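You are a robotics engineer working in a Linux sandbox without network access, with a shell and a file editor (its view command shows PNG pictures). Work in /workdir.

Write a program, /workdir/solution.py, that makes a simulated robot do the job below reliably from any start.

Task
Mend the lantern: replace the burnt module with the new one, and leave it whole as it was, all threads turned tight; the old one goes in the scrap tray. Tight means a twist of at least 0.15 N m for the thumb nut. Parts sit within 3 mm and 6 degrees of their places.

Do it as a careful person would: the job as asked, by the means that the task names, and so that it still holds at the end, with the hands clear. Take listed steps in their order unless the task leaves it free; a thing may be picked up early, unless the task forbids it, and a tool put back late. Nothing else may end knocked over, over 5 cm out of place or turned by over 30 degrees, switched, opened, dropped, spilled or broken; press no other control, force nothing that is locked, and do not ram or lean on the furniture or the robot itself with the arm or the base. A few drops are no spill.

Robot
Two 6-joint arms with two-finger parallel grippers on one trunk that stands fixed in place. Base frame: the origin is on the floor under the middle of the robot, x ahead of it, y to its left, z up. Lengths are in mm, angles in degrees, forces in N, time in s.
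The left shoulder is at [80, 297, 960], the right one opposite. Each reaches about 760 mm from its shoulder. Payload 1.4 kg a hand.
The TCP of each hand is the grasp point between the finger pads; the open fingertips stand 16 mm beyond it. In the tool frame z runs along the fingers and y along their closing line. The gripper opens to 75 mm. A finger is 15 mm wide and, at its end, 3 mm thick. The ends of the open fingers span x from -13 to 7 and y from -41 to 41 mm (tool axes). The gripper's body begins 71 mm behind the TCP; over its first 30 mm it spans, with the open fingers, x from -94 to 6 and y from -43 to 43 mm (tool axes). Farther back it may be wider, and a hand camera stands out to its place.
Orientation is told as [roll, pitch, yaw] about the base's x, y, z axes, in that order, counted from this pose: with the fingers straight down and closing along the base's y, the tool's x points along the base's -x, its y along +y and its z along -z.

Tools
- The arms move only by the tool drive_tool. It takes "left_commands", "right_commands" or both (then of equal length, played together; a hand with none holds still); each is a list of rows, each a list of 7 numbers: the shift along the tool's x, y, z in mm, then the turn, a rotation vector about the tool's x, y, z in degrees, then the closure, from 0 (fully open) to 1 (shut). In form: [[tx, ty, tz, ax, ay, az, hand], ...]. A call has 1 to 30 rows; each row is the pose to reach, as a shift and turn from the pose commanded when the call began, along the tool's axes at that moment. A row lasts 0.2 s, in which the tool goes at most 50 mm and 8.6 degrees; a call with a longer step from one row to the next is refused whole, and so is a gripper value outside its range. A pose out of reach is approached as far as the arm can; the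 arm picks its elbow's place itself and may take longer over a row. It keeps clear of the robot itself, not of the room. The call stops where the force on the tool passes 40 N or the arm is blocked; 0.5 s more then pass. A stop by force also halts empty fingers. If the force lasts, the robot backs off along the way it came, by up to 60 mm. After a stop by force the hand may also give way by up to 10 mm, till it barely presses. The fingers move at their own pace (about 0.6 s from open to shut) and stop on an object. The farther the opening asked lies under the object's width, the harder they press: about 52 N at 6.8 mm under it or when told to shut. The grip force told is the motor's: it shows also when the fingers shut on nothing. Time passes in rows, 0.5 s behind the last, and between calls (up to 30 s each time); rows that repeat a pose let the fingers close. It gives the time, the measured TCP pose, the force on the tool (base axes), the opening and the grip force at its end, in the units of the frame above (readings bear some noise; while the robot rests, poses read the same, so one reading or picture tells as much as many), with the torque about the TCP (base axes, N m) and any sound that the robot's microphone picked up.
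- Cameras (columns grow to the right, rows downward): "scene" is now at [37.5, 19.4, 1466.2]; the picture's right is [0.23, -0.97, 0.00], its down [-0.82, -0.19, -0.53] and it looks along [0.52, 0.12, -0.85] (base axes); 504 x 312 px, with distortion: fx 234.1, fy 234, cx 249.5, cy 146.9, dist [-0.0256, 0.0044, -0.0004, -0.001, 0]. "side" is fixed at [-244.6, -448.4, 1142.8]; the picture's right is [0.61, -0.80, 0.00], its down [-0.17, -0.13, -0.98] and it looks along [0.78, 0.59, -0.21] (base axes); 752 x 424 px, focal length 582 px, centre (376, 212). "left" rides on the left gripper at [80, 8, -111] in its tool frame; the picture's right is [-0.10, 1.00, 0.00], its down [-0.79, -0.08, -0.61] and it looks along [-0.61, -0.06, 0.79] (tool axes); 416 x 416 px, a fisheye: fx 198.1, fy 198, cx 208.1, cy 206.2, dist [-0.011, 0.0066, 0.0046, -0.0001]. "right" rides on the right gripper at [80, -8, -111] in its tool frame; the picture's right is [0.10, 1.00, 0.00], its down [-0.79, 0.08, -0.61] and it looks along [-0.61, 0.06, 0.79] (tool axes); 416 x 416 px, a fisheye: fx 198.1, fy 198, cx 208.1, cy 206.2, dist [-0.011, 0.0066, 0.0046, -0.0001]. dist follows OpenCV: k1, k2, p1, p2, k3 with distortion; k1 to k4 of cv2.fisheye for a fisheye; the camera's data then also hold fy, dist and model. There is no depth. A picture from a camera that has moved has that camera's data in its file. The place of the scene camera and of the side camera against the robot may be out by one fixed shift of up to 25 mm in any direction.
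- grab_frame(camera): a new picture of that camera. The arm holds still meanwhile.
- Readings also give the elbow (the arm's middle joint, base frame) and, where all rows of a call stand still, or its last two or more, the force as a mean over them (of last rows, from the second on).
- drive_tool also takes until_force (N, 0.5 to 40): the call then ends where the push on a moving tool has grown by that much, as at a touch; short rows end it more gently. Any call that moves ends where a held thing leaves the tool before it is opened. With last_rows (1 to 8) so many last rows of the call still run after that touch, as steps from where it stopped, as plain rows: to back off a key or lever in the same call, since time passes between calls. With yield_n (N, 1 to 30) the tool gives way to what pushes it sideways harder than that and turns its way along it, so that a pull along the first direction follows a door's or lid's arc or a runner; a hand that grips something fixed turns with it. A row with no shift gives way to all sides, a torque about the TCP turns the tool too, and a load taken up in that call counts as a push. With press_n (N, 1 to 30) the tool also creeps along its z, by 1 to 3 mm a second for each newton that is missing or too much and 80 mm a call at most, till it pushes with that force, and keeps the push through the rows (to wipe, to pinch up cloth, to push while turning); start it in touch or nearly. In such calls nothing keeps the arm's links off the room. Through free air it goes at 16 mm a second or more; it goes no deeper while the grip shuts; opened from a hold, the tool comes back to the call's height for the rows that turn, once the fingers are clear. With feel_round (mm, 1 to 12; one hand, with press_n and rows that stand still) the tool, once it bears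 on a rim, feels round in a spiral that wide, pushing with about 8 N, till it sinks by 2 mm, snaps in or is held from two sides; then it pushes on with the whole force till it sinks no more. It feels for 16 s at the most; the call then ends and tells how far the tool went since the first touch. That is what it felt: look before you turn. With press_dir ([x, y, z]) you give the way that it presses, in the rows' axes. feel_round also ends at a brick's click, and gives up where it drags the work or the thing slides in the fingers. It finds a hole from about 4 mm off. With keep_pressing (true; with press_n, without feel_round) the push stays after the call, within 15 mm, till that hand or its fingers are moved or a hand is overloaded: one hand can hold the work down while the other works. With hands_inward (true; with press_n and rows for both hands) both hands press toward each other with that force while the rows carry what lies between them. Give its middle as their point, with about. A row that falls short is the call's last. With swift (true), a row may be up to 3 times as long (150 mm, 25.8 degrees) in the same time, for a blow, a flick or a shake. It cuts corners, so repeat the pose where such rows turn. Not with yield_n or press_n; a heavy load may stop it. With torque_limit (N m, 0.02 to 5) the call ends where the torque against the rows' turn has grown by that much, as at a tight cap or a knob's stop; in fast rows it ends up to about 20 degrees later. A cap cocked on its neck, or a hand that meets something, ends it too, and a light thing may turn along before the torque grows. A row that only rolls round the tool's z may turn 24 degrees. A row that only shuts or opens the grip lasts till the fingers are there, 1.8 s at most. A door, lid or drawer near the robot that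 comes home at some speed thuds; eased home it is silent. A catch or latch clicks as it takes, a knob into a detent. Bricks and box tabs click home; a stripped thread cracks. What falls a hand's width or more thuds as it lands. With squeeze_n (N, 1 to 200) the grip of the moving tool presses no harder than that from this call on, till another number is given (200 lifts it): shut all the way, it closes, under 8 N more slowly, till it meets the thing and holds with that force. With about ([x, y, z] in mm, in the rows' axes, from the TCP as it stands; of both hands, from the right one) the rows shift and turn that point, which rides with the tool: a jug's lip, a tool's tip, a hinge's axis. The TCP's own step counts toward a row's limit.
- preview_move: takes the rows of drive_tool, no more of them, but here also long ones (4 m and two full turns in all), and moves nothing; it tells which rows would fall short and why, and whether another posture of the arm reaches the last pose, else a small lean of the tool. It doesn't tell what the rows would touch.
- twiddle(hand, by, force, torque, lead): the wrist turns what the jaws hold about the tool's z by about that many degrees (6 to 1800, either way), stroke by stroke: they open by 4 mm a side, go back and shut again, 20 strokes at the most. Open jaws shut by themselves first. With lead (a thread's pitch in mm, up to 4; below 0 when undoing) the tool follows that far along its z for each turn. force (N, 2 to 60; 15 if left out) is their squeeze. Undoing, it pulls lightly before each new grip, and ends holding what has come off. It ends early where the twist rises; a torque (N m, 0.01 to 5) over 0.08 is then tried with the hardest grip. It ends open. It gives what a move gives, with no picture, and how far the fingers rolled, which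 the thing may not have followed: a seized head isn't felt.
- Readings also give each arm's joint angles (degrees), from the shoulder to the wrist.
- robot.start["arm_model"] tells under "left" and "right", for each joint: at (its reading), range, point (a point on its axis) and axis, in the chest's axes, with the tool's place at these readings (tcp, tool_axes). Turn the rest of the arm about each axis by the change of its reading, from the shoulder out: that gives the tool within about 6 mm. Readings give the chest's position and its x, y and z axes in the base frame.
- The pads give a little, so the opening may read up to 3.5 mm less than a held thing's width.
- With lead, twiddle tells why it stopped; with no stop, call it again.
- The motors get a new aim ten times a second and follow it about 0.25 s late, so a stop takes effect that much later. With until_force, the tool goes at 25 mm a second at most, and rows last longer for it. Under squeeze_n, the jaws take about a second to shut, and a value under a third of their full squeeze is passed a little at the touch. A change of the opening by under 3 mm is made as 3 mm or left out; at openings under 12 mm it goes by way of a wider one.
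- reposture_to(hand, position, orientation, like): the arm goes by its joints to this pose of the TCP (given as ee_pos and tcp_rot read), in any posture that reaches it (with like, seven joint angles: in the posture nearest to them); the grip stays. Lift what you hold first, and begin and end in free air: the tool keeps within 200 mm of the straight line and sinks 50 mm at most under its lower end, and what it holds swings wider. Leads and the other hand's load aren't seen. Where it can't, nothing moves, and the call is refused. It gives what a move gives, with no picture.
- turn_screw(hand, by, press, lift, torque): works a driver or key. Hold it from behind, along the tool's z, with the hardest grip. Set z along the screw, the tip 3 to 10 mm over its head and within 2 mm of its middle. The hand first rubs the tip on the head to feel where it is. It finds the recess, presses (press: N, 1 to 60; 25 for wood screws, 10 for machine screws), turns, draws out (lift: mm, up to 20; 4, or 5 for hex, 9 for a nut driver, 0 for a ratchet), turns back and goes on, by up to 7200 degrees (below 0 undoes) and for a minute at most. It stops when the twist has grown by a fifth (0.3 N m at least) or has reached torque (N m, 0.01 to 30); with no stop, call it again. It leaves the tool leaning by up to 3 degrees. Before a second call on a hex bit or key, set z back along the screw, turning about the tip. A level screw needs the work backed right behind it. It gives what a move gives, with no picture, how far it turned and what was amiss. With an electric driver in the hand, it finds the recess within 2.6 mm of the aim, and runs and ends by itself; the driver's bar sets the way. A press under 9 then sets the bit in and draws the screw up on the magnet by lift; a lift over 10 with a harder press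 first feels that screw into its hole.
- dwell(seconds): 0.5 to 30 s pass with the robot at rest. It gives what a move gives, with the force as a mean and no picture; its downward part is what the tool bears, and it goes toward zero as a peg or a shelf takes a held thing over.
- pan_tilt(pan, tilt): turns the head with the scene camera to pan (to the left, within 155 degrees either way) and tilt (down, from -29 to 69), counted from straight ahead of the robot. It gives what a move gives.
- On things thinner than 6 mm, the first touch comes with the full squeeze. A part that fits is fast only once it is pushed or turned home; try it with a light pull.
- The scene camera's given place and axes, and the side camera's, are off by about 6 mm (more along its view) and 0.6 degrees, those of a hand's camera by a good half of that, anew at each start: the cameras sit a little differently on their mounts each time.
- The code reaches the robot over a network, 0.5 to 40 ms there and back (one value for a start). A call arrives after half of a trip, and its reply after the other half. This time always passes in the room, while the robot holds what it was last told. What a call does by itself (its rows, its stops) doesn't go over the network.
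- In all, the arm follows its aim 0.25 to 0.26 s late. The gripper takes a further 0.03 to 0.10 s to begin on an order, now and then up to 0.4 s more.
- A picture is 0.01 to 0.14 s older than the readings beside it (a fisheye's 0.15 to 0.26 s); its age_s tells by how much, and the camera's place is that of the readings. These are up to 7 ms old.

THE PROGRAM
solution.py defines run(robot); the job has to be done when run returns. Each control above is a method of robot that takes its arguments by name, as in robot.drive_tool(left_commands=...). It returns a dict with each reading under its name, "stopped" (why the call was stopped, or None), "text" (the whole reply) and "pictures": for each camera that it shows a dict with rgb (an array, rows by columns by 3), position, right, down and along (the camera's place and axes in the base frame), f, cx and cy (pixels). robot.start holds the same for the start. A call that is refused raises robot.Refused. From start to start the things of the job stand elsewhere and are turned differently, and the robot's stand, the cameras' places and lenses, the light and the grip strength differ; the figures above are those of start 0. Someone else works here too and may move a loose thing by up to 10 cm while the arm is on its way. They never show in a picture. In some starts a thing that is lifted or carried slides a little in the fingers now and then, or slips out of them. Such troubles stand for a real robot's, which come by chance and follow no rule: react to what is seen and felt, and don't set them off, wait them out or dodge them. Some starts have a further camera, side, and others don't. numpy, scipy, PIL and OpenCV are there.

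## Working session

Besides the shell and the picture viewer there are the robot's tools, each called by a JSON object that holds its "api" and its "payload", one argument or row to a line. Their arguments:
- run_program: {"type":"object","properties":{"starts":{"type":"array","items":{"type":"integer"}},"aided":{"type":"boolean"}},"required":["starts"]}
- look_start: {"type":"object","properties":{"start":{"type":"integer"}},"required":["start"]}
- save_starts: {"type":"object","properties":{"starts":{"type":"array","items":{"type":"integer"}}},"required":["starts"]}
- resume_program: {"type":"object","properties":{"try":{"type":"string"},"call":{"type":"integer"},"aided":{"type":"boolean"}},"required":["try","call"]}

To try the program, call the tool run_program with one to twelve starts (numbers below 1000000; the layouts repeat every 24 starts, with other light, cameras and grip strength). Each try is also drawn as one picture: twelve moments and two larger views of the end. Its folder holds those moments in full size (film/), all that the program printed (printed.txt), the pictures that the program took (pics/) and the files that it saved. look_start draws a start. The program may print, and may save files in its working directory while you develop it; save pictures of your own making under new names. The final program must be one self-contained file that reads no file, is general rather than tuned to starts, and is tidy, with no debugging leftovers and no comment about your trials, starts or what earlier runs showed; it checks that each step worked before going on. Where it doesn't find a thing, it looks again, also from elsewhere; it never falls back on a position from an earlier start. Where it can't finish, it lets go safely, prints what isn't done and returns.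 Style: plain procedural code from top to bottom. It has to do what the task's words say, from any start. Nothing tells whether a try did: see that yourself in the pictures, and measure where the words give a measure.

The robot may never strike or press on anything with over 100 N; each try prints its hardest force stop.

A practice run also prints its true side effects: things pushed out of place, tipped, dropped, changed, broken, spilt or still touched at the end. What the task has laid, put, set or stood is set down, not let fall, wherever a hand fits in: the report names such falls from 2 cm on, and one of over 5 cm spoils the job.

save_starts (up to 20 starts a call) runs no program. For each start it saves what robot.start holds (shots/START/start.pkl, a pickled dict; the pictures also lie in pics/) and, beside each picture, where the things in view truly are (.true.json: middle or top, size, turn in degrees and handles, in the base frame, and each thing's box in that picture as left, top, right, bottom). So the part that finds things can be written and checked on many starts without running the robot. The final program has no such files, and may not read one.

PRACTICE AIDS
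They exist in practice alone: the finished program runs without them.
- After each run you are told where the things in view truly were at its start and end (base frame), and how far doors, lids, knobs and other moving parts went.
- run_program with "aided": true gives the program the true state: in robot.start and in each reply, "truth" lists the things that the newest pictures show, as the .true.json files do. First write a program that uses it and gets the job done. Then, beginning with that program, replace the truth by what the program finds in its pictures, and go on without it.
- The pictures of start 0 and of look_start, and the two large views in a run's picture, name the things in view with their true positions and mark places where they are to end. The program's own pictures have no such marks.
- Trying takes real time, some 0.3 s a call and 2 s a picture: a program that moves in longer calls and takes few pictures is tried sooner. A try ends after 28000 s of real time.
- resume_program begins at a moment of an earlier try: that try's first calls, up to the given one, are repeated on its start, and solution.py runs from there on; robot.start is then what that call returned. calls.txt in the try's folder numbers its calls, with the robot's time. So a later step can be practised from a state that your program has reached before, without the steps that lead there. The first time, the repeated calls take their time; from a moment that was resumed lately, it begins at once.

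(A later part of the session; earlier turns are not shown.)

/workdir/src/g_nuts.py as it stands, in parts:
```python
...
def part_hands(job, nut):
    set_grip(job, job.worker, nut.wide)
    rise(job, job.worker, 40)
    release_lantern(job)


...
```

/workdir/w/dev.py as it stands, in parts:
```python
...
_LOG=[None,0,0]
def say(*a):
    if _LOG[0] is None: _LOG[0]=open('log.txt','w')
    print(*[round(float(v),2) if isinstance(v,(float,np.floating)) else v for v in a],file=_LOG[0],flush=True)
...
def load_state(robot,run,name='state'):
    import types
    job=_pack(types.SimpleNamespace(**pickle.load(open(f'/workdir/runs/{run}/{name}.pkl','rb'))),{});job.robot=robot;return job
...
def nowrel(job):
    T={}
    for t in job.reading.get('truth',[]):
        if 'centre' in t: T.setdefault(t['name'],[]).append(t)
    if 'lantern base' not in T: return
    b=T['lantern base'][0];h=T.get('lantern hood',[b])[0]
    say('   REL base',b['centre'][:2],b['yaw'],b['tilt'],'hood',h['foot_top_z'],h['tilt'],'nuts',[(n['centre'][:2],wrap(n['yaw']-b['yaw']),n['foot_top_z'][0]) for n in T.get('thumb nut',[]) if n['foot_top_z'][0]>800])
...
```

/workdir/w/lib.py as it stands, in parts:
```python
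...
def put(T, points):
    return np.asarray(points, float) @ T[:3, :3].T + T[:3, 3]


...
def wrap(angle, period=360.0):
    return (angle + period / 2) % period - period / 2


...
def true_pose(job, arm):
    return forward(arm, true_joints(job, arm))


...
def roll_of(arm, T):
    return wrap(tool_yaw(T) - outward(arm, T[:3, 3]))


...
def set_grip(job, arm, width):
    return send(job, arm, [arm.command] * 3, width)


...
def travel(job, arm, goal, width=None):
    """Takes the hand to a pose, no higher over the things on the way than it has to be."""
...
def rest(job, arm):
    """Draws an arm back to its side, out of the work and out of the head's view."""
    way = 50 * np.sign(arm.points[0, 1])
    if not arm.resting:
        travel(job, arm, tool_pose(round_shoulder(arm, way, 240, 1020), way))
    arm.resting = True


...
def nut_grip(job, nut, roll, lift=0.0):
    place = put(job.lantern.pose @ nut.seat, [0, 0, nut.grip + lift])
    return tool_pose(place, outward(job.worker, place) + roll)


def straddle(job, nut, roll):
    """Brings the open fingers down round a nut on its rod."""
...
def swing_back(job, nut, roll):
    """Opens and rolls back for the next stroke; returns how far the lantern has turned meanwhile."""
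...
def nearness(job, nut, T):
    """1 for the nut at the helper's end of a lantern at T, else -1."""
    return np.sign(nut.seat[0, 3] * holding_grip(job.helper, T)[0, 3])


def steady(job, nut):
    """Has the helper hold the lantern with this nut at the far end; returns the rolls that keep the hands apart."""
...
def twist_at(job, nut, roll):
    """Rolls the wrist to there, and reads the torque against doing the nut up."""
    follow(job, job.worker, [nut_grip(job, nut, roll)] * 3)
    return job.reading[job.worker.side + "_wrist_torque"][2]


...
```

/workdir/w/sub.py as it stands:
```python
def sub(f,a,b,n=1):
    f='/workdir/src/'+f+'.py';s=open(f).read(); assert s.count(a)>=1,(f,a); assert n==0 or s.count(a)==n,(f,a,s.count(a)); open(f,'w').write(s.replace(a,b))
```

{"api": "run_program", "payload": {
  "starts": [200,201,202,203,204,205,206,207,208,209,210,211]
}}

```text
start 200: the program ran to its end; ended at 1000 s after 641 calls; force stops 0; side effects: none; picture: runs/049_start200/film.png
truly, at the start (base frame, mm): lantern base middle [316.0, -106.0, 804.0], turned -114.0 degrees; new module middle [526.0, 229.0, 760.0], turned 111.0 degrees; cone reflector middle [316.0, -106.0, 811.0], turned -114.0 degrees; lantern globe middle [316.0, -106.0, 818.0], turned -114.0 degrees; lantern hood middle [316.0, -106.0, 860.0], turned -114.0 degrees; thumb nut middle [335.0, -63.0, 863.0], turned -114.0 degrees; thumb nut middle [297.0, -149.0, 863.0], turned -114.0 degrees; burnt module middle [316.0, -106.0, 812.0], turned -114.0 degrees; scrap tray top [536.0, 43.0, 744.0], turned -73.0 degrees; scrap tray middle [536.0, 43.0, 753.0], turned -73.0 degrees
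truly, at the end (base frame, mm): lantern base middle [315.0, -109.0, 804.0], turned -114.0 degrees; new module middle [314.0, -110.0, 812.0], turned 66.0 degrees; cone reflector middle [314.0, -109.0, 811.0], turned -110.0 degrees; lantern globe middle [314.0, -109.0, 818.0], turned -109.0 degrees; lantern hood middle [314.0, -109.0, 860.0], turned -114.0 degrees; thumb nut middle [334.0, -66.0, 863.0], turned -138.0 degrees; thumb nut middle [295.0, -152.0, 863.0], turned -109.0 degrees; burnt module middle [539.0, 40.0, 764.0], turned -29.0 degrees; scrap tray top [536.0, 43.0, 744.0], turned -73.0 degrees; round lens middle [335.0, 520.0, 745.0], turned -90.0 degrees; wide reflector middle [425.0, 510.0, 751.0], turned -90.0 degrees; torch head middle [495.0, 590.0, 761.0], turned -90.0 degrees; torch bezel middle [515.0, 490.0, 750.0], turned -90.0 degrees
The lantern is mended.

start 201: the program ran to its end; ended at 993 s after 621 calls; force stops 0; side effects: none; picture: runs/049_start201/film.png
truly, at the start (base frame, mm): lantern base middle [432.0, 107.0, 804.0], turned -61.0 degrees; new module middle [457.0, -25.0, 760.0], turned 123.0 degrees; cone reflector middle [432.0, 107.0, 811.0], turned -61.0 degrees; lantern globe middle [432.0, 107.0, 818.0], turned -61.0 degrees; lantern hood middle [432.0, 107.0, 860.0], turned -61.0 degrees; thumb nut middle [409.0, 148.0, 863.0], turned -61.0 degrees; thumb nut middle [455.0, 66.0, 863.0], turned -61.0 degrees; burnt module middle [432.0, 107.0, 812.0], turned -61.0 degrees; scrap tray top [565.0, -70.0, 744.0], turned -90.0 degrees; scrap tray middle [565.0, -70.0, 753.0], turned -90.0 degrees
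truly, at the end (base frame, mm): lantern base middle [431.0, 96.0, 804.0], turned -61.0 degrees; new module middle [431.0, 96.0, 812.0], turned 119.0 degrees; cone reflector middle [431.0, 95.0, 811.0], turned -60.0 degrees; lantern globe middle [431.0, 96.0, 818.0], turned -59.0 degrees; lantern hood middle [432.0, 96.0, 860.0], turned -62.0 degrees; thumb nut middle [409.0, 138.0, 863.0], turned -38.0 degrees; thumb nut middle [454.0, 55.0, 863.0], turned -39.0 degrees; burnt module middle [570.0, -70.0, 764.0], turned 23.0 degrees; scrap tray top [565.0, -70.0, 744.0], turned -90.0 degrees; round lens middle [385.0, 620.0, 745.0], turned -90.0 degrees; wide reflector middle [475.0, 610.0, 751.0], turned -90.0 degrees; torch bezel middle [565.0, 590.0, 750.0], turned -90.0 degrees
The lantern is mended.

start 202: the program ran to its end; ended at 1033 s after 654 calls; force stops 0; side effects: none; picture: runs/049_start202/film.png
truly, at the start (base frame, mm): lantern base middle [456.0, -72.0, 804.0], turned -85.0 degrees; new module middle [565.0, 202.0, 760.0], turned 45.0 degrees; cone reflector middle [456.0, -72.0, 811.0], turned -85.0 degrees; lantern globe middle [456.0, -72.0, 818.0], turned -85.0 degrees; lantern hood middle [456.0, -72.0, 860.0], turned -85.0 degrees; thumb nut middle [451.0, -25.0, 863.0], turned -85.0 degrees; thumb nut middle [460.0, -119.0, 863.0], turned -85.0 degrees; burnt module middle [456.0, -72.0, 812.0], turned -85.0 degrees; scrap tray top [615.0, -70.0, 744.0], turned -90.0 degrees; scrap tray middle [615.0, -70.0, 753.0], turned -90.0 degrees
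truly, at the end (base frame, mm): lantern base middle [448.0, -74.0, 804.0], turned -87.0 degrees; new module middle [448.0, -74.0, 812.0], turned -86.0 degrees; cone reflector middle [448.0, -73.0, 811.0], turned -85.0 degrees; lantern globe middle [448.0, -74.0, 818.0], turned -83.0 degrees; lantern hood middle [448.0, -74.0, 860.0], turned -87.0 degrees; thumb nut middle [446.0, -27.0, 863.0], turned -104.0 degrees; thumb nut middle [451.0, -121.0, 863.0], turned -87.0 degrees; burnt module middle [609.0, -76.0, 764.0], turned -58.0 degrees; scrap tray top [615.0, -70.0, 744.0], turned -90.0 degrees; round lens middle [435.0, 620.0, 745.0], turned -90.0 degrees; wide reflector middle [525.0, 610.0, 751.0], turned -90.0 degrees
The lantern is mended.

start 203: the program ran to its end; ended at 999 s after 626 calls; force stops 0; side effects: none; picture: runs/049_start203/film.png
truly, at the start (base frame, mm): lantern base middle [496.0, 205.0, 804.0], turned -41.0 degrees; new module middle [415.0, -26.0, 760.0], turned -170.0 degrees; cone reflector middle [496.0, 205.0, 811.0], turned -41.0 degrees; lantern globe middle [496.0, 205.0, 818.0], turned -41.0 degrees; lantern hood middle [496.0, 205.0, 860.0], turned -41.0 degrees; thumb nut middle [461.0, 236.0, 863.0], turned -41.0 degrees; thumb nut middle [532.0, 174.0, 863.0], turned -41.0 degrees; burnt module middle [496.0, 205.0, 812.0], turned -41.0 degrees; scrap tray top [515.0, -170.0, 744.0], turned -90.0 degrees; round lens middle [335.0, 520.0, 745.0], turned -90.0 degrees; wide reflector middle [425.0, 510.0, 751.0], turned -90.0 degrees; scrap tray middle [515.0, -170.0, 753.0], turned -90.0 degrees; torch bezel middle [515.0, 490.0, 750.0], turned -90.0 degrees
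truly, at the end (base frame, mm): lantern base middle [496.0, 198.0, 804.0], turned -42.0 degrees; new module middle [495.0, 199.0, 812.0], turned 138.0 degrees; cone reflector middle [495.0, 198.0, 811.0], turned -41.0 degrees; lantern globe middle [496.0, 199.0, 818.0], turned -42.0 degrees; lantern hood middle [496.0, 198.0, 860.0], turned -42.0 degrees; thumb nut middle [461.0, 230.0, 863.0], turned -31.0 degrees; thumb nut middle [531.0, 167.0, 863.0], turned -29.0 degrees; burnt module middle [519.0, -171.0, 764.0], turned -102.0 degrees; scrap tray top [515.0, -170.0, 744.0], turned -90.0 degrees; round lens middle [335.0, 520.0, 745.0], turned -90.0 degrees; wide reflector middle [425.0, 510.0, 751.0], turned -90.0 degrees; torch head middle [495.0, 590.0, 761.0], turned -90.0 degrees; torch bezel middle [515.0, 490.0, 750.0], turned -90.0 degrees
The lantern is mended.

start 204: the program ran to its end; ended at 994 s after 621 calls; force stops 0; side effects: none; picture: runs/049_start204/film.png
truly, at the start (base frame, mm): lantern base middle [442.0, -66.0, 804.0], turned -80.0 degrees; new module middle [581.0, 180.0, 760.0], turned -49.0 degrees; cone reflector middle [442.0, -66.0, 811.0], turned -80.0 degrees; lantern globe middle [442.0, -66.0, 818.0], turned -80.0 degrees; lantern hood middle [442.0, -66.0, 860.0], turned -80.0 degrees; thumb nut middle [434.0, -19.0, 863.0], turned -80.0 degrees; thumb nut middle [450.0, -112.0, 863.0], turned -80.0 degrees; burnt module middle [442.0, -66.0, 812.0], turned -80.0 degrees; scrap tray top [600.0, -46.0, 744.0], turned -179.0 degrees; scrap tray middle [600.0, -46.0, 753.0], turned -179.0 degrees
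truly, at the end (base frame, mm): lantern base middle [442.0, -61.0, 804.0], turned -79.0 degrees; new module middle [442.0, -61.0, 812.0], turned -79.0 degrees; cone reflector middle [442.0, -62.0, 811.0], turned -78.0 degrees; lantern globe middle [442.0, -61.0, 818.0], turned -79.0 degrees; lantern hood middle [442.0, -61.0, 860.0], turned -80.0 degrees; thumb nut middle [434.0, -15.0, 863.0], turned -101.0 degrees; thumb nut middle [451.0, -107.0, 863.0], turned -54.0 degrees; burnt module middle [594.0, -44.0, 764.0], turned -33.0 degrees; scrap tray top [600.0, -46.0, 744.0], turned -179.0 degrees; round lens middle [435.0, 520.0, 745.0], turned -90.0 degrees; wide reflector middle [525.0, 510.0, 751.0], turned -90.0 degrees
The lantern is mended.

start 205: the program ran to its end; ended at 1041 s after 677 calls; force stops 0; side effects: none; picture: runs/049_start205/film.png
truly, at the start (base frame, mm): lantern base middle [497.0, 82.0, 804.0], turned -121.0 degrees; new module middle [353.0, 184.0, 760.0], turned 91.0 degrees; cone reflector middle [497.0, 82.0, 811.0], turned -121.0 degrees; lantern globe middle [497.0, 82.0, 818.0], turned -121.0 degrees; lantern hood middle [497.0, 82.0, 860.0], turned -121.0 degrees; thumb nut middle [521.0, 123.0, 863.0], turned -121.0 degrees; thumb nut middle [473.0, 42.0, 863.0], turned -121.0 degrees; burnt module middle [497.0, 82.0, 812.0], turned -121.0 degrees; scrap tray top [465.0, -70.0, 744.0], turned -90.0 degrees; scrap tray middle [465.0, -70.0, 753.0], turned -90.0 degrees
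truly, at the end (base frame, mm): lantern base middle [491.0, 54.0, 804.0], turned -129.0 degrees; new module middle [491.0, 55.0, 812.0], turned 51.0 degrees; cone reflector middle [492.0, 54.0, 811.0], turned -128.0 degrees; lantern globe middle [491.0, 54.0, 818.0], turned -122.0 degrees; lantern hood middle [491.0, 55.0, 860.0], turned -129.0 degrees; thumb nut middle [520.0, 91.0, 863.0], turned -124.0 degrees; thumb nut middle [461.0, 18.0, 863.0], turned -134.0 degrees; burnt module middle [478.0, -71.0, 764.0], turned -132.0 degrees; scrap tray top [463.0, -68.0, 744.0], turned -90.0 degrees; round lens middle [285.0, 620.0, 745.0], turned -90.0 degrees; wide reflector middle [375.0, 610.0, 751.0], turned -90.0 degrees; torch bezel middle [465.0, 590.0, 750.0], turned -90.0 degrees; torch head middle [445.0, 690.0, 761.0], turned -90.0 degrees
The lantern is mended.

start 206: the program ran to its end; ended at 1023 s after 629 calls; force stops 0; side effects: none; picture: runs/049_start206/film.png
truly, at the start (base frame, mm): lantern base middle [453.0, 45.0, 804.0], turned -110.0 degrees; new module middle [546.0, 268.0, 760.0], turned 89.0 degrees; cone reflector middle [453.0, 45.0, 811.0], turned -110.0 degrees; lantern globe middle [453.0, 45.0, 818.0], turned -110.0 degrees; lantern hood middle [453.0, 45.0, 860.0], turned -110.0 degrees; thumb nut middle [469.0, 89.0, 863.0], turned -110.0 degrees; thumb nut middle [437.0, 1.0, 863.0], turned -110.0 degrees; burnt module middle [453.0, 45.0, 812.0], turned -110.0 degrees; scrap tray top [615.0, -170.0, 744.0], turned -90.0 degrees; scrap tray middle [615.0, -170.0, 753.0], turned -90.0 degrees
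truly, at the end (base frame, mm): lantern base middle [449.0, 40.0, 804.0], turned -111.0 degrees; new module middle [449.0, 40.0, 812.0], turned 69.0 degrees; cone reflector middle [449.0, 40.0, 811.0], turned -110.0 degrees; lantern globe middle [449.0, 40.0, 818.0], turned -109.0 degrees; lantern hood middle [448.0, 40.0, 860.0], turned -111.0 degrees; thumb nut middle [465.0, 84.0, 863.0], turned -94.0 degrees; thumb nut middle [432.0, -4.0, 863.0], turned -84.0 degrees; burnt module middle [620.0, -170.0, 764.0], turned -70.0 degrees; scrap tray top [615.0, -170.0, 744.0], turned -90.0 degrees; round lens middle [435.0, 520.0, 745.0], turned -90.0 degrees; wide reflector middle [525.0, 510.0, 751.0], turned -90.0 degrees
The lantern is mended.

start 207: the program ran to its end; ended at 1039 s after 645 calls; force stops 0; side effects: none; picture: runs/049_start207/film.png
truly, at the start (base frame, mm): lantern base middle [405.0, 71.0, 804.0], turned -99.0 degrees; new module middle [486.0, 385.0, 760.0], turned -112.0 degrees; cone reflector middle [405.0, 71.0, 811.0], turned -99.0 degrees; lantern globe middle [405.0, 71.0, 818.0], turned -99.0 degrees; lantern hood middle [405.0, 71.0, 860.0], turned -99.0 degrees; thumb nut middle [413.0, 118.0, 863.0], turned -99.0 degrees; thumb nut middle [398.0, 25.0, 863.0], turned -99.0 degrees; burnt module middle [405.0, 71.0, 812.0], turned -99.0 degrees; scrap tray top [565.0, -20.0, 744.0], turned -90.0 degrees; scrap tray middle [565.0, -20.0, 753.0], turned -90.0 degrees
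truly, at the end (base frame, mm): lantern base middle [406.0, 69.0, 804.0], turned -100.0 degrees; new module middle [406.0, 68.0, 812.0], turned -100.0 degrees; cone reflector middle [406.0, 68.0, 811.0], turned -101.0 degrees; lantern globe middle [406.0, 68.0, 818.0], turned -98.0 degrees; lantern hood middle [405.0, 68.0, 860.0], turned -100.0 degrees; thumb nut middle [414.0, 115.0, 863.0], turned -115.0 degrees; thumb nut middle [398.0, 22.0, 863.0], turned -55.0 degrees; burnt module middle [562.0, -18.0, 764.0], turned -33.0 degrees; scrap tray top [565.0, -20.0, 744.0], turned -90.0 degrees; round lens middle [385.0, 670.0, 745.0], turned -90.0 degrees; wide reflector middle [475.0, 660.0, 751.0], turned -90.0 degrees
The lantern is mended.

start 208: the program ran to its end; ended at 1035 s after 658 calls; force stops 0; side effects: none; picture: runs/049_start208/film.png
truly, at the start (base frame, mm): lantern base middle [515.0, 156.0, 804.0], turned -64.0 degrees; new module middle [697.0, 150.0, 760.0], turned -98.0 degrees; cone reflector middle [515.0, 156.0, 811.0], turned -64.0 degrees; lantern globe middle [515.0, 156.0, 818.0], turned -64.0 degrees; lantern hood middle [515.0, 156.0, 860.0], turned -64.0 degrees; thumb nut middle [494.0, 198.0, 863.0], turned -64.0 degrees; thumb nut middle [535.0, 114.0, 863.0], turned -64.0 degrees; burnt module middle [515.0, 156.0, 812.0], turned -64.0 degrees; scrap tray top [599.0, -30.0, 744.0], turned 161.0 degrees; scrap tray middle [599.0, -30.0, 753.0], turned 161.0 degrees
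truly, at the end (base frame, mm): lantern base middle [515.0, 155.0, 804.0], turned -63.0 degrees; new module middle [515.0, 155.0, 812.0], turned -63.0 degrees; cone reflector middle [516.0, 155.0, 811.0], turned -62.0 degrees; lantern globe middle [515.0, 155.0, 818.0], turned -63.0 degrees; lantern hood middle [514.0, 155.0, 860.0], turned -63.0 degrees; thumb nut middle [494.0, 197.0, 863.0], turned -65.0 degrees; thumb nut middle [536.0, 113.0, 863.0], turned -28.0 degrees; burnt module middle [603.0, -29.0, 764.0], turned -11.0 degrees; scrap tray top [599.0, -30.0, 744.0], turned 161.0 degrees; round lens middle [485.0, 570.0, 745.0], turned -90.0 degrees; wide reflector middle [575.0, 560.0, 751.0], turned -90.0 degrees
The lantern is mended.

start 209: the program ran to its end; ended at 1034 s after 644 calls; force stops 0; side effects: none; picture: runs/049_start209/film.png
truly, at the start (base frame, mm): lantern base middle [449.0, -9.0, 804.0], turned -95.0 degrees; new module middle [411.0, 108.0, 760.0], turned -164.0 degrees; cone reflector middle [449.0, -9.0, 811.0], turned -95.0 degrees; lantern globe middle [449.0, -9.0, 818.0], turned -95.0 degrees; lantern hood middle [449.0, -9.0, 860.0], turned -95.0 degrees; thumb nut middle [453.0, 37.0, 863.0], turned -95.0 degrees; thumb nut middle [445.0, -56.0, 863.0], turned -95.0 degrees; burnt module middle [449.0, -9.0, 812.0], turned -95.0 degrees; scrap tray top [618.0, -51.0, 744.0], turned 149.0 degrees; scrap tray middle [618.0, -51.0, 753.0], turned 149.0 degrees
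truly, at the end (base frame, mm): lantern base middle [457.0, -1.0, 804.0], turned -94.0 degrees; new module middle [457.0, -1.0, 812.0], turned 86.0 degrees; cone reflector middle [457.0, -1.0, 811.0], turned -92.0 degrees; lantern globe middle [457.0, -1.0, 818.0], turned -92.0 degrees; lantern hood middle [456.0, -1.0, 860.0], turned -94.0 degrees; thumb nut middle [460.0, 46.0, 863.0], turned -121.0 degrees; thumb nut middle [453.0, -48.0, 863.0], turned -67.0 degrees; burnt module middle [618.0, -44.0, 764.0], turned 45.0 degrees; scrap tray top [618.0, -51.0, 744.0], turned 149.0 degrees; round lens middle [435.0, 520.0, 745.0], turned -90.0 degrees; wide reflector middle [525.0, 510.0, 751.0], turned -90.0 degrees
The lantern is mended.

start 210: the program ran to its end; ended at 975 s after 628 calls; force stops 0; side effects: none; picture: runs/049_start210/film.png
truly, at the start (base frame, mm): lantern base middle [391.0, 258.0, 804.0], turned -58.0 degrees; new module middle [383.0, 56.0, 760.0], turned 104.0 degrees; cone reflector middle [391.0, 258.0, 811.0], turned -58.0 degrees; lantern globe middle [391.0, 258.0, 818.0], turned -58.0 degrees; lantern hood middle [391.0, 258.0, 860.0], turned -58.0 degrees; thumb nut middle [366.0, 298.0, 863.0], turned -58.0 degrees; thumb nut middle [416.0, 218.0, 863.0], turned -58.0 degrees; burnt module middle [391.0, 258.0, 812.0], turned -58.0 degrees; scrap tray top [505.0, 48.0, 744.0], turned -142.0 degrees; round lens middle [285.0, 520.0, 745.0], turned -90.0 degrees; wide reflector middle [375.0, 510.0, 751.0], turned -90.0 degrees; torch bezel middle [465.0, 490.0, 750.0], turned -90.0 degrees; scrap tray middle [505.0, 48.0, 753.0], turned -142.0 degrees; torch head middle [445.0, 590.0,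 761.0], turned -90.0 degrees
truly, at the end (base frame, mm): lantern base middle [395.0, 252.0, 804.0], turned -56.0 degrees; new module middle [395.0, 252.0, 812.0], turned 125.0 degrees; cone reflector middle [395.0, 251.0, 811.0], turned -56.0 degrees; lantern globe middle [395.0, 252.0, 818.0], turned -57.0 degrees; lantern hood middle [395.0, 253.0, 860.0], turned -56.0 degrees; thumb nut middle [369.0, 291.0, 863.0], turned -95.0 degrees; thumb nut middle [421.0, 213.0, 863.0], turned -28.0 degrees; burnt module middle [508.0, 44.0, 764.0], turned 149.0 degrees; scrap tray top [505.0, 48.0, 744.0], turned -142.0 degrees; round lens middle [285.0, 520.0, 745.0], turned -90.0 degrees; wide reflector middle [375.0, 510.0, 751.0], turned -90.0 degrees; torch head middle [445.0, 590.0, 761.0], turned -90.0 degrees; torch bezel middle [465.0, 490.0, 750.0], turned -90.0 degrees
The lantern is mended.

start 211: the program ran to its end; ended at 997 s after 645 calls; force stops 0; side effects: none; picture: runs/049_start211/film.png
truly, at the start (base frame, mm): lantern base middle [479.0, 272.0, 804.0], turned -98.0 degrees; new module middle [623.0, 265.0, 760.0], turned 117.0 degrees; cone reflector middle [479.0, 272.0, 811.0], turned -98.0 degrees; lantern globe middle [479.0, 272.0, 818.0], turned -98.0 degrees; lantern hood middle [479.0, 272.0, 860.0], turned -98.0 degrees; thumb nut middle [486.0, 319.0, 863.0], turned -98.0 degrees; thumb nut middle [473.0, 226.0, 863.0], turned -98.0 degrees; burnt module middle [479.0, 272.0, 812.0], turned -98.0 degrees; scrap tray top [519.0, 91.0, 744.0], turned 129.0 degrees; round lens middle [435.0, 620.0, 745.0], turned -90.0 degrees; wide reflector middle [525.0, 610.0, 751.0], turned -90.0 degrees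; scrap tray middle [519.0, 91.0, 753.0], turned 129.0 degrees
truly, at the end (base frame, mm): lantern base middle [484.0, 278.0, 804.0], turned -97.0 degrees; new module middle [485.0, 278.0, 812.0], turned 83.0 degrees; cone reflector middle [484.0, 278.0, 811.0], turned -135.0 degrees; lantern globe middle [484.0, 278.0, 818.0], turned -97.0 degrees; lantern hood middle [484.0, 279.0, 860.0], turned -96.0 degrees; thumb nut middle [490.0, 325.0, 863.0], turned -113.0 degrees; thumb nut middle [479.0, 232.0, 863.0], turned -94.0 degrees; burnt module middle [521.0, 88.0, 764.0], turned -31.0 degrees; scrap tray top [519.0, 91.0, 744.0], turned 129.0 degrees; round lens middle [435.0, 620.0, 745.0], turned -90.0 degrees; wide reflector middle [525.0, 610.0, 751.0], turned -90.0 degrees
The lantern is mended.
```

View /workdir/runs/049_start205/film.png

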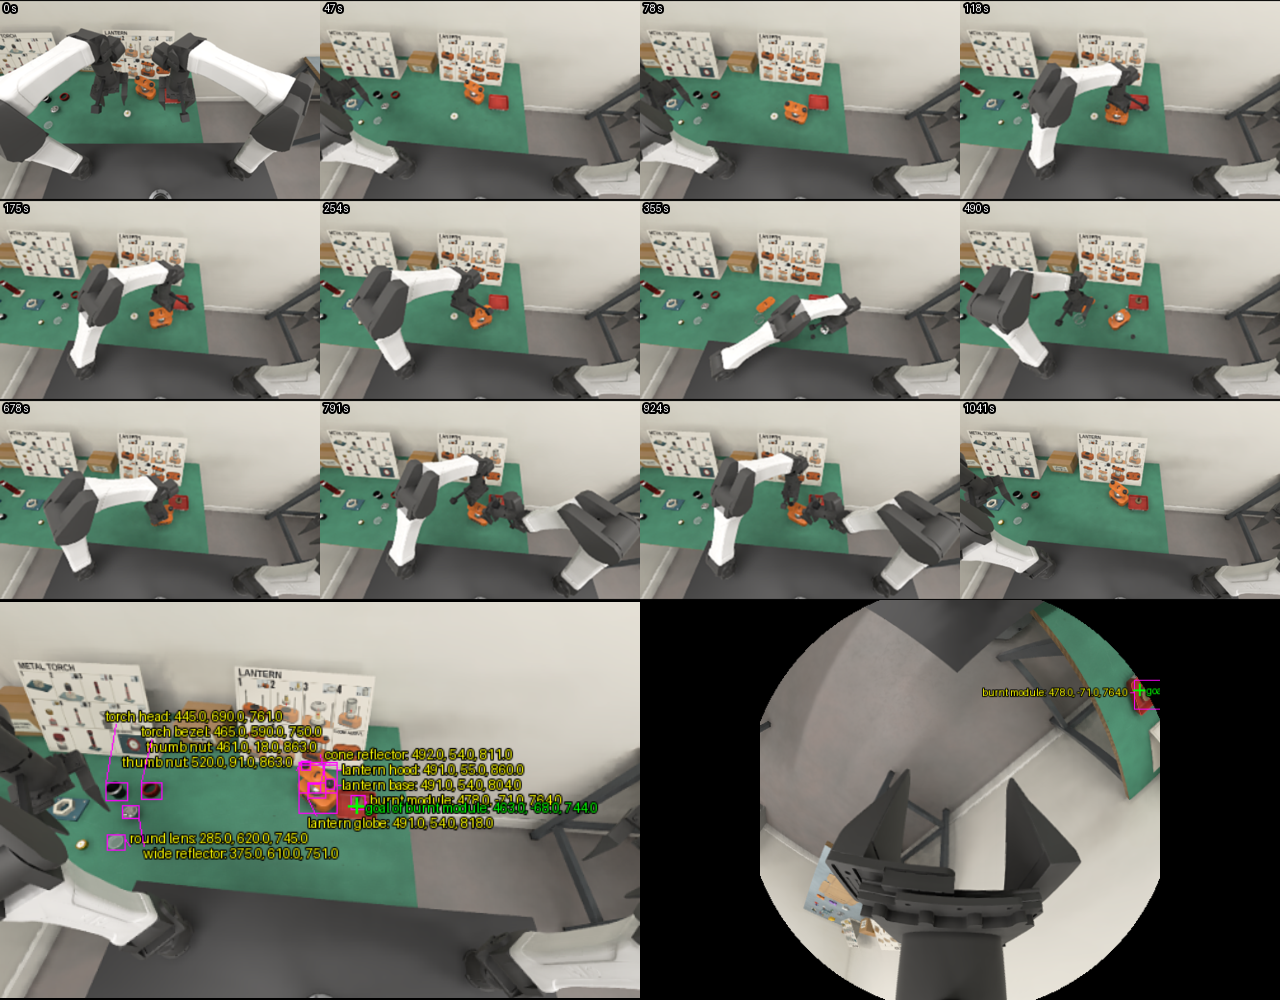

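```bash
cd /workdir; for d in runs/049_*; do echo $d $(cat $d/printed.txt); done; ls runs/049_start205 runs/049_start205/film; head -20 runs/049_start205/calls.txt | cut -c1-200; grep -h "^TW\|REL" runs/048_start104/log.txt | tail -75 | awk '{if($1=="TW") printf "%s ",$2; else print "\n" $0}' | cut -c1-260
```

```text
runs/049_start200 The lantern is mended.
runs/049_start201 The lantern is mended.
runs/049_start202 The lantern is mended.
runs/049_start203 The lantern is mended.
runs/049_start204 The lantern is mended.
runs/049_start205 The lantern is mended.
runs/049_start206 The lantern is mended.
runs/049_start207 The lantern is mended.
runs/049_start208 The lantern is mended.
runs/049_start209 The lantern is mended.
runs/049_start210 The lantern is mended.
runs/049_start211 The lantern is mended.
runs/049_start205:
calls.txt
film
film.png
pics
printed.txt
solution.py

runs/049_start205/film:
00_0s.png
01_47s.png
02_78s.png
03_118s.png
04_175s.png
05_254s.png
06_355s.png
07_490s.png
08_678s.png
09_791s.png
10_924s.png
11_1041s.png
1 1.6 s drive_tool
2 3.7 s drive_tool
3 6.6 s drive_tool
4 10.3 s drive_tool
5 11.4 s pan_tilt
6 11.4 s grab_frame
7 21.4 s drive_tool
8 21.5 s grab_frame
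9 29.5 s drive_tool
10 34.0 s drive_tool
11 34.0 s grab_frame
12 40.8 s drive_tool
13 43.9 s drive_tool
14 43.9 s grab_frame
15 47.2 s drive_tool
16 48.2 s pan_tilt
17 48.3 s grab_frame
18 55.0 s drive_tool
19 56.1 s drive_tool
20 56.1 s grab_frame
0.26 0.26 0.23 0.27 
   REL base [313.0, 92.0] -119.0 0 hood [843.0, 876.0] 0 nuts [([336.0, 133.0], 91.0, 856.0), ([291.0, 51.0], -130.0, 856.0)]
0.25 0.26 0.26 0.29 0.3 0.3 0.32 0.36 0.34 0.36 0.38 0.42 
   REL base [313.0, 92.0] -119.0 0 hood [843.0, 876.0] 0 nuts [([336.0, 133.0], 47.0, 855.0), ([290.0, 51.0], -130.0, 856.0)]
0.12 0.07 0.11 0.13 0.14 0.11 0.1 0.14 0.11 
   REL base [315.0, 87.0] 61.0 0 hood [843.0, 875.0] 0 nuts [([292.0, 46.0], 48.0, 855.0), ([338.0, 128.0], 179.0, 856.0)]
0.13 0.1 0.1 0.12 0.12 0.16 0.15 0.16 0.13 0.14 0.2 0.12 0.17 0.17 0.19 0.19 0.2 0.17 0.19 
   REL base [315.0, 88.0] 61.0 0 hood [843.0, 875.0] 0 nuts [([293.0, 46.0], 48.0, 855.0), ([338.0, 129.0], 105.0, 856.0)]
0.1 0.15 0.01 0.21 0.25 0.16 0.22 0.21 0.19 0.22 0.19 0.24 0.19 0.23 0.2 0.21 
   REL base [315.0, 88.0] 61.0 0 hood [843.0, 875.0] 0 nuts [([293.0, 47.0], 48.0, 855.0), ([338.0, 129.0], 45.0, 856.0)]
0.2 0.27 0.25 0.27 0.26 0.26 0.25 0.28 0.53 
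   REL base [315.0, 88.0] 61.0 0 hood [843.0, 875.0] 0 nuts [([293.0, 47.0], 48.0, 855.0), ([338.0, 129.0], 14.0, 856.0)]
```

```bash
cd /workdir; cat > w/t20.py <<'E'
import re,sys,glob,numpy as np
for d in sorted(sum((glob.glob(f'runs/{r}_start*') for r in sys.argv[1:]),[])):
    seqs=[];cur=None;rel=None;out=[]
    for l in open(d+'/log.txt'):
        if l.startswith('STEP') :
            if cur: out.append((cur,rel))
            cur=[] if 'tighten' in l else None
        elif l.startswith('TW') and cur is not None: cur.append(float(l.split()[1]))
        elif 'REL base' in l: rel=re.findall(r'\], (-?\d+)\.0, 8',l)
    print(d[5:],' | '.join('n%d med6 %.2f last %s'%(len(c),np.median(c[-6:]),' '.join('%.2f'%v for v in c[-5:])) for c,r in out), out[-1][1] if out else '')
E
python3 w/t20.py 047 048
```

```text
047_start40 n54 med6 0.39 last 0.28 0.39 0.38 0.33 0.43 | n50 med6 0.30 last 0.30 0.28 0.30 0.33 0.47 ['-10', '25']
047_start45 n53 med6 0.37 last 0.33 0.35 0.38 0.39 0.56 | n52 med6 0.26 last 0.30 0.26 0.21 0.17 0.41 ['-2', '-1']
047_start47 n50 med6 0.35 last 0.28 0.36 0.32 0.35 0.66 | n51 med6 0.32 last 0.32 0.31 0.32 0.30 0.45 ['36', '-6']
047_start65  
047_start66 n46 med6 0.37 last 0.31 0.38 0.39 0.36 0.41 | n54 med6 0.32 last 0.32 0.28 0.32 0.37 0.64 ['4', '22']
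047_start70 n43 med6 0.34 last 0.35 0.34 0.32 0.40 0.42 | n46 med6 0.29 last 0.29 0.28 0.25 0.37 0.42 ['-18', '-24']
047_start71 n44 med6 0.29 last 0.26 0.29 0.30 0.30 0.41 | n46 med6 0.32 last 0.02 0.28 0.34 0.29 0.60 ['21', '165']
047_start89 n49 med6 0.34 last 0.35 0.35 0.34 0.33 0.55 | n49 med6 0.32 last 0.30 0.23 0.35 0.33 0.42 ['15', '17']
047_start90 n49 med6 0.34 last 0.34 0.33 0.36 0.35 0.48 | n52 med6 0.30 last 0.24 0.30 0.34 0.30 0.41 ['-17', '30']
047_start94 n52 med6 0.37 last 0.36 0.33 0.36 0.39 0.43 | n49 med6 0.28 last 0.22 0.25 0.38 0.31 0.50 ['-3', '-43']
048_start100 n48 med6 0.35 last 0.32 0.34 0.37 0.35 0.41 | n46 med6 0.33 last 0.23 0.32 0.37 0.32 0.44 ['-25', '-13']
048_start101 n51 med6 0.35 last 0.35 0.34 0.38 0.35 0.48 | n50 med6 0.32 last 0.28 0.31 0.32 0.36 0.69 ['20', '11']
048_start102 n59 med6 0.24 last 0.26 0.22 0.10 0.02 0.71 | n52 med6 0.30 last 0.19 0.30 0.31 0.38 0.42 ['-14', '29']
048_start103 n45 med6 0.31 last 0.27 0.33 0.27 0.35 0.51 | n45 med6 0.32 last 0.25 0.33 0.35 0.30 0.42 ['-24', '25']
048_start104 n45 med6 0.36 last 0.36 0.34 0.36 0.38 0.42 | n53 med6 0.27 last 0.26 0.26 0.25 0.28 0.53 ['48', '14']
048_start106 n52 med6 0.32 last 0.30 0.32 0.32 0.35 0.41 | n53 med6 0.29 last 0.25 0.31 0.30 0.27 0.48 ['14', '28']
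048_start65 n58 med6 0.35 last 0.34 0.35 0.38 0.35 0.50 | n52 med6 0.21 last 0.28 0.14 0.11 -0.02 0.64 ['21', '18']
048_start95 n48 med6 0.38 last 0.33 0.37 0.38 0.38 0.70 | n48 med6 0.28 last 0.22 0.25 0.31 0.30 0.40 ['26', '-77']
048_start96 n58 med6 0.36 last 0.40 0.35 0.29 0.32 0.43 | n54 med6 0.34 last 0.32 0.34 0.35 0.33 0.40 ['0', '33']
048_start97 n59 med6 0.30 last 0.15 -0.01 0.39 0.36 0.70 | n50 med6 0.29 last 0.29 0.30 0.27 0.34 0.44 ['-12', '-18']
048_start98 n48 med6 0.34 last 0.33 0.36 0.29 0.38 0.40 | n55 med6 0.29 last 0.26 0.28 0.29 0.31 0.40 ['-6', '30']
048_start99 n48 med6 0.37 last 0.35 0.40 0.36 0.38 0.53 | n53 med6 0.31 last 0.30 0.32 0.30 0.32 0.59 ['28', '16']
```

```bash
cd /workdir; grep -il "crack" runs/*/log.txt runs/*/printed.txt 2>/dev/null | head; cat > w/e_tw.py <<'E'
def ang(job,nut):
    T={}
    for t in job.reading.get('truth',[]):
        if 'centre' in t: T.setdefault(t['name'],[]).append(t)
    if 'lantern base' not in T or 'thumb nut' not in T: return None
    p=put(job.lantern.pose,nut.seat[:3,3]);n=min(T['thumb nut'],key=lambda n:np.linalg.norm(np.array(n['centre'])-p))
    return int(wrap(n['yaw']-T['lantern base'][0]['yaw']))
def sweep(job,nut,a,b,step,limit):
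    arm=job.worker;out=[]
    set_grip(job,arm,nut.across-12)
    for roll in np.arange(a,b,step*np.sign(b-a))[1:]:
        tw=twist_at(job,nut,roll);out.append('%s:%.2f'%(ang(job,nut),tw))
        if 'sound' in job.reading['text'] or 'crack' in job.reading['text']: out.append('SOUND')
        if abs(tw)>limit: break
    say('SWEEP',*out);return abs(tw)>limit
def run(robot):
    job=load_state(robot,RESUME,'s%d'%SKIP);_LOG[1]=CALL;job.reading=dict(job.reading,**{k:v for k,v in robot.start.items() if k!='pictures'})
    arm=job.worker
    nut=sorted(job.nuts,key=lambda nut:nearness(job,nut,job.lantern.pose))[0]
    low,high=steady(job,nut)
    if SKIP==2:
        straddle(job,nut,high)
        say('IDLE',[twist_at(job,nut,high-s) for s in (4,8,12,16)])
        sweep(job,nut,high-16,high-40,3,0.8)
        swing_back(job,nut,low)
        say('IDLEB',[twist_at(job,nut,low+s) for s in (4,8,12,16)])
        sweep(job,nut,low+16,high,4,1.5)
        for _ in range(4):
            swing_back(job,nut,low);sweep(job,nut,low,high,4,1.5)
        swing_back(job,nut,high)
    else:
        straddle(job,nut,high)
        say('IDLE',[twist_at(job,nut,high-s) for s in (4,8,12,16)])
    for _ in range(9):
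        if sweep(job,nut,roll_of(arm,true_pose(job,arm)),low,4,1.3): break
        swing_back(job,nut,high)
E
mk(){ cat src/0_head.py src/[a-y]_*.py w/dev.py > w/lib.py; CALL=$(grep "^STATE s$2 " runs/$1/log.txt | awk '{print $NF}'); (cat w/lib.py; echo "RESUME,SKIP,CALL='$1',$2,$CALL"; cat w/e_tw.py) > solution.py; python3 -m py_compile solution.py; echo $CALL; }; mk 048_start104 2; sync
```

```text
40
```

{"api": "resume_program", "payload": {
  "try": "048_start104",
  "call": 40,
  "aided": true
}}

```text
start 104: the program crashed; ended at 79 s after 2 calls; force stops 0; side effects: none; picture: runs/050_start104/film.png
truly, at the start (base frame, mm): lantern base middle [316.0, -106.0, 804.0], turned -114.0 degrees; new module middle [526.0, 229.0, 760.0], turned 111.0 degrees; cone reflector middle [316.0, -106.0, 811.0], turned -114.0 degrees; lantern globe middle [316.0, -106.0, 818.0], turned -114.0 degrees; lantern hood middle [316.0, -106.0, 860.0], turned -114.0 degrees; thumb nut middle [335.0, -63.0, 863.0], turned -114.0 degrees; thumb nut middle [297.0, -149.0, 863.0], turned -114.0 degrees; burnt module middle [316.0, -106.0, 812.0], turned -114.0 degrees; scrap tray top [536.0, 43.0, 744.0], turned -73.0 degrees; scrap tray middle [536.0, 43.0, 753.0], turned -73.0 degrees
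truly, at the end (base frame, mm): lantern base middle [319.0, 105.0, 804.0], turned -116.0 degrees; new module middle [526.0, 229.0, 760.0], turned 111.0 degrees; cone reflector middle [319.0, 105.0, 811.0], turned -116.0 degrees; lantern globe middle [319.0, 105.0, 818.0], turned -116.0 degrees; lantern hood middle [319.0, 105.0, 860.0], turned -116.0 degrees; thumb nut middle [340.0, 148.0, 863.0], turned -116.0 degrees; thumb nut middle [299.0, 63.0, 863.0], turned -116.0 degrees; burnt module middle [319.0, 105.0, 812.0], turned -116.0 degrees; scrap tray top [536.0, 43.0, 744.0], turned -73.0 degrees; scrap tray middle [536.0, 43.0, 753.0], turned -73.0 degrees; wide reflector middle [425.0, 510.0, 751.0], turned -90.0 degrees; round lens middle [335.0, 520.0, 745.0], turned -90.0 degrees; torch bezel middle [515.0, 490.0, 750.0], turned -90.0 degrees; leaflet middle [736.0, 59.0, 873.0], turned -85.0 degrees
Traceback (most recent call last):
  File "solution.py", line 1784, in run
    low,high=steady(job,nut)
             ~~~~~~^^^^^^^^^
  File "solution.py", line 1478, in steady
    travel(job, job.worker, nut_grip(job, nut, middle, 50), nut.wide)
    ~~~~~~^^^^^^^^^^^^^^^^^^^^^^^^^^^^^^^^^^^^^^^^^^^^^^^^^^^^^^^^^^^
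  File "solution.py", line 846, in travel
    raise Trouble("the arm was stopped on its way")
<run_path>.Trouble: the arm was stopped on its way
```

```bash
cd /workdir; cat runs/050_start104/log.txt | cut -c1-400; grep -B8 "^STATE s2 " runs/048_start104/log.txt | cut -c1-200; sed -n 36,44p runs/048_start104/calls.txt
```

```text
  . 41 t 78.6 13 l [352.4 201.5 937.7] -4.7 F [-2.4, 3.6, -1.1] [0.01, 0.06, -0.05] o 44.1 0.0 ['left hand out of reach, approached as far as the arm can: row 11 (row 11: the arm would meet the other arm; short by 23.0 mm and 3.0 degrees)']
  . 42 t 79.3 0 l [352.  201.7 937.9] -4.7 F [-0.5, 0.5, -0.2] [-0.04, -0.01, -0.02] o 44.1 0.0 
  . 35 t 72.0 4 r [318.3  99.2 866.4] 63.2 F [-3.9, -3.3, 2.7] [0.03, 0.02, 0.07] o 57.1 59.8 
  . 36 t 73.3 3 r [318.8  97.4 860.7] 62.9 F [-0.2, -1.6, 1.0] [0.03, 0.02, 0.02] o 75.1 0.0 
  . 37 t 74.6 4 r [318.3  97.8 914.5] 63.1 F [-4.3, -6.1, -2.4] [0.03, -0.04, 0.08] o 75.1 0.1 
  SEE 38 lantern rms 0.19 sup 186 / 297 dq [-0.01  0.04  0.09  0.11  0.16 -0.21] dW [-2.47  0.24  0.43] -> [318.3 100.4] 63.3
  . 39 t 75.8 3 r [310.1  87.  942.7] 57.1 F [4.8, 6.5, 1.6] [-0.02, 0.05, -0.02] o 75.1 0.1 
  SEARCH lantern [(0.55, array([321., 100.]), 0.02)]
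  SEE 40 lantern rms 0.22 sup 164 / 262 dq [ 0.01 -0.09 -0.05  0.55 -0.02 -0.6 ] dW [-3.33  1.28  3.77] -> [318.4  97.9] 63.8
      NOW n base 319,105,804 -116 t0 f740; module 526,229,760 111 t0 f740; lector 319,105,811 -116 t0 f803;  globe 319,105,818 -116 t0 f786; n hood 319,105,860 -116 t0 f844; mb nut 340,148,863 -116 t0
STATE s2 after call 40
36 73.3 s drive_tool
37 74.6 s drive_tool
38 74.6 s grab_frame
39 75.8 s drive_tool
40 75.8 s grab_frame
41 83.5 s drive_tool
42 90.1 s drive_tool
43 90.1 s grab_frame
44 92.1 s drive_tool
```

```bash
cd /workdir/w; python3 - <<'E'
from sub import sub
sub('g_nuts','''    travel(job, job.worker, nut_grip(job, nut, middle, 50), nut.wide)
''','''    rest(job, job.helper)
    travel(job, job.worker, nut_grip(job, nut, middle, 50), nut.wide)
''')
E
cat > mkx.sh <<'E'
#!/bin/bash
# mkx.sh script run step : builds an experiment that resumes a dev run
cd /workdir; cat src/0_head.py src/[a-y]_*.py w/dev.py > w/lib.py; CALL=$(grep "^STATE s$3 " runs/$2/log.txt | awk '{print $NF}'); (cat w/lib.py; echo "RESUME,SKIP,CALL='$2',$3,$CALL"; cat w/$1) > solution.py; python3 -m py_compile solution.py; echo $CALL; sync
E
chmod +x mkx.sh; ./mkx.sh e_tw.py 048_start104 2
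```

```text
40
```

{"api": "resume_program", "payload": {
  "try": "048_start104",
  "call": 40,
  "aided": true
}}

```text
start 104: the program ran to its end; ended at 457 s after 328 calls; force stops 0; side effects: ln hood is still touched; picture: runs/051_start104/film.png
truly, at the start (base frame, mm): lantern base middle [316.0, -106.0, 804.0], turned -114.0 degrees; new module middle [526.0, 229.0, 760.0], turned 111.0 degrees; cone reflector middle [316.0, -106.0, 811.0], turned -114.0 degrees; lantern globe middle [316.0, -106.0, 818.0], turned -114.0 degrees; lantern hood middle [316.0, -106.0, 860.0], turned -114.0 degrees; thumb nut middle [335.0, -63.0, 863.0], turned -114.0 degrees; thumb nut middle [297.0, -149.0, 863.0], turned -114.0 degrees; burnt module middle [316.0, -106.0, 812.0], turned -114.0 degrees; scrap tray top [536.0, 43.0, 744.0], turned -73.0 degrees; scrap tray middle [536.0, 43.0, 753.0], turned -73.0 degrees
truly, at the end (base frame, mm): lantern base middle [322.0, 107.0, 804.0], turned -118.0 degrees; new module middle [526.0, 229.0, 760.0], turned 111.0 degrees; cone reflector middle [322.0, 108.0, 811.0], turned -118.0 degrees; lantern globe middle [322.0, 108.0, 818.0], turned -118.0 degrees; lantern hood middle [322.0, 107.0, 859.0], turned -118.0 degrees; thumb nut middle [345.0, 149.0, 863.0], turned 44.0 degrees; thumb nut middle [300.0, 66.0, 863.0], turned -118.0 degrees; burnt module middle [322.0, 108.0, 812.0], turned -118.0 degrees; scrap tray top [536.0, 43.0, 744.0], turned -73.0 degrees; scrap tray middle [536.0, 43.0, 753.0], turned -73.0 degrees; wide reflector middle [425.0, 510.0, 751.0], turned -90.0 degrees; round lens middle [335.0, 520.0, 745.0], turned -90.0 degrees; leaflet middle [736.0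, 59.0, 873.0], turned -85.0 degrees; torch bezel middle [515.0, 490.0, 750.0], turned -90.0 degrees
```

```bash
cd /workdir; grep "^SWEEP\|^IDLE" runs/051_start104/log.txt; grep "^  \. " runs/051_start104/log.txt | grep "\['" | cut -c1-300 | head
```

```text
IDLE [0.05, 0.01, 0.03, 0.05]
SWEEP -2:0.10 -5:0.07 -8:0.12 -10:0.09 -14:0.10 -16:0.15 -19:0.09
IDLEB [-0.03, -0.01, -0.04, -0.01]
SWEEP -16:-0.05 -12:-0.11 -8:-0.08 -4:-0.03 0:-0.07 3:-0.04 7:-0.02 11:-0.12 15:-0.08 19:-0.04 22:-0.07 26:-0.05 30:-0.09 34:-0.07
SWEEP 39:-0.07 43:-0.04 47:-0.03 51:-0.07 55:-0.03 59:-0.04 63:-0.09 67:-0.08 71:-0.07 75:-0.07 79:-0.06 84:-0.08 88:-0.08 92:-0.06 96:-0.08 100:-0.14 105:-0.09 109:-0.04
SWEEP 113:-0.09 117:-0.04 121:-0.08 125:-0.07 129:-0.05 133:-0.06 137:-0.09 141:-0.05 145:-0.05 149:-0.05 153:-0.07 157:-0.05 161:-0.07 165:-0.05 169:-0.10 173:-0.05 177:-0.06 -179:-0.05
SWEEP -176:-0.06 -172:-0.04 -168:-0.03 -164:-0.06 -160:-0.04 -156:-0.06 -152:-0.08 -148:-0.05 -144:-0.06 -140:-0.04 -135:-0.09 -132:-0.08 -127:-0.04 -123:-0.07 -119:-0.08 -116:-0.09 -111:-0.08 -107:-0.01
SWEEP -103:-0.05 -99:-0.06 -95:-0.07 -91:-0.07 -87:-0.10 -83:-0.07 -79:-0.06 -75:-0.06 -71:-0.07 -67:-0.05 -62:-0.08 -59:-0.05 -55:-0.01 -50:-0.06 -47:-0.08 -42:-0.09 -38:-0.10 -35:-0.10
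SWEEP -40:0.09 -44:0.04 -48:0.05 -51:0.05 -56:0.03 -59:0.04 -64:0.05 -68:0.06 -72:0.05 -76:0.07 -80:0.04 -83:0.07 -88:0.03 -92:0.03 -96:0.08 -99:0.05 -102:0.02 -106:0.04 -110:0.06
SWEEP -113:0.04 -116:0.01 -120:0.04 -123:0.08 -127:0.01 -132:0.03 -136:0.01 -140:0.01 -144:0.06 -147:0.02 -151:-0.02 -155:0.03 -159:0.03 -163:0.02 -166:0.05 -170:0.08 -174:0.11 -178:0.05
SWEEP 178:0.06 174:0.05 170:0.06 166:0.07 162:0.10 158:0.09 154:0.06 150:0.10 146:0.11 142:0.05 138:0.07 134:0.09 130:0.07 126:0.06 122:0.12 118:-0.01 114:0.09 110:0.06 106:0.10
SWEEP 103:0.07 99:0.03 95:0.05 91:0.07 87:0.02 83:0.05 79:0.06 75:0.04 71:0.05 67:0.09 63:0.04 59:0.04 55:0.06 51:0.07 47:0.05 43:0.07 39:0.05 36:0.07
SWEEP 31:0.09 26:0.12 22:0.10 18:0.09 14:0.08 10:0.10 6:0.09 2:0.08 -2:0.12 -7:0.11 -11:0.13 -15:0.10 -19:0.08 -23:0.11 -27:0.15 -31:0.10 -35:0.12 -39:0.13 -43:0.08
SWEEP -46:0.13 -50:0.13 -54:0.13 -58:0.16 -61:0.17 -66:0.15 -70:0.14 -74:0.17 -78:0.14 -82:0.12 -85:0.14 -89:0.19 -94:0.18 -98:0.19 -101:0.17 -105:0.15 -109:0.15 -113:0.18 -117:0.14
SWEEP -120:0.17 -122:0.16 -123:0.13 -123:0.03 -124:0.20 -127:0.19 -131:0.21 -135:0.21 -139:0.24 -143:0.20 -147:0.19 -150:0.21 -154:0.21 -159:0.22 -162:0.24 -166:0.21 -169:0.26 -173:0.20 -177:0.23
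SWEEP -179:0.21 177:0.22 173:0.18 169:0.26 166:0.19 163:0.52 163:0.51 163:0.43 163:0.33 163:0.20 163:0.14 163:0.18 163:0.39 163:0.75 163:0.90 163:0.84 163:0.79 163:0.63 163:0.08
SWEEP 163:0.23 163:0.54 162:0.75 162:0.93 163:0.80 163:0.73 163:0.60 163:0.49 162:0.35 162:0.17 162:0.07 162:0.13 162:0.40 162:0.71 162:0.91 162:0.83 162:0.77 162:0.69
```

```bash
cd /workdir; cat > w/e_tw.py <<'E'
def ang(job,nut):
    T={}
    for t in job.reading.get('truth',[]):
        if 'centre' in t: T.setdefault(t['name'],[]).append(t)
    if 'lantern base' not in T or 'thumb nut' not in T: return None
    p=put(job.lantern.pose,nut.seat[:3,3]);n=min(T['thumb nut'],key=lambda n:np.linalg.norm(np.array(n['centre'])-p))
    return int(wrap(n['yaw']-T['lantern base'][0]['yaw']))
def sweep(job,nut,a,b,step,limit):
    arm=job.worker;out=[]
    set_grip(job,arm,nut.across-12)
    for roll in np.arange(a,b,step*np.sign(b-a))[1:]:
        tw=twist_at(job,nut,roll);out.append('%s:%.2f'%(ang(job,nut),tw))
        if 'sound' in job.reading['text'] or 'crack' in job.reading['text']: out.append('SOUND')
        if abs(tw)>limit: break
    say('SWEEP',*out);nowrel(job);return abs(tw)>limit
def run(robot):
    job=load_state(robot,RESUME,'s%d'%SKIP);_LOG[1]=CALL;job.reading=dict(job.reading,**{k:v for k,v in robot.start.items() if k!='pictures'})
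    arm=job.worker
    for nut in sorted(job.nuts,key=lambda nut:nearness(job,nut,job.lantern.pose)):
        low,high=steady(job,nut)
        straddle(job,nut,high)
        say('IDLE',[twist_at(job,nut,high-s) for s in (4,8,12,16)])
        for _ in range(10):
            if sweep(job,nut,roll_of(arm,true_pose(job,arm)),low,6,0.85): break
            swing_back(job,nut,high)
        swing_back(job,nut,low)
        sweep(job,nut,low,low+30,3,2)
        swing_back(job,nut,high)
        for _ in range(3):
            if sweep(job,nut,roll_of(arm,true_pose(job,arm)),low,4,0.85): break
            swing_back(job,nut,high)
        part_hands(job,nut)
E
w/mkx.sh e_tw.py 048_start104 14
```

```text
416
```

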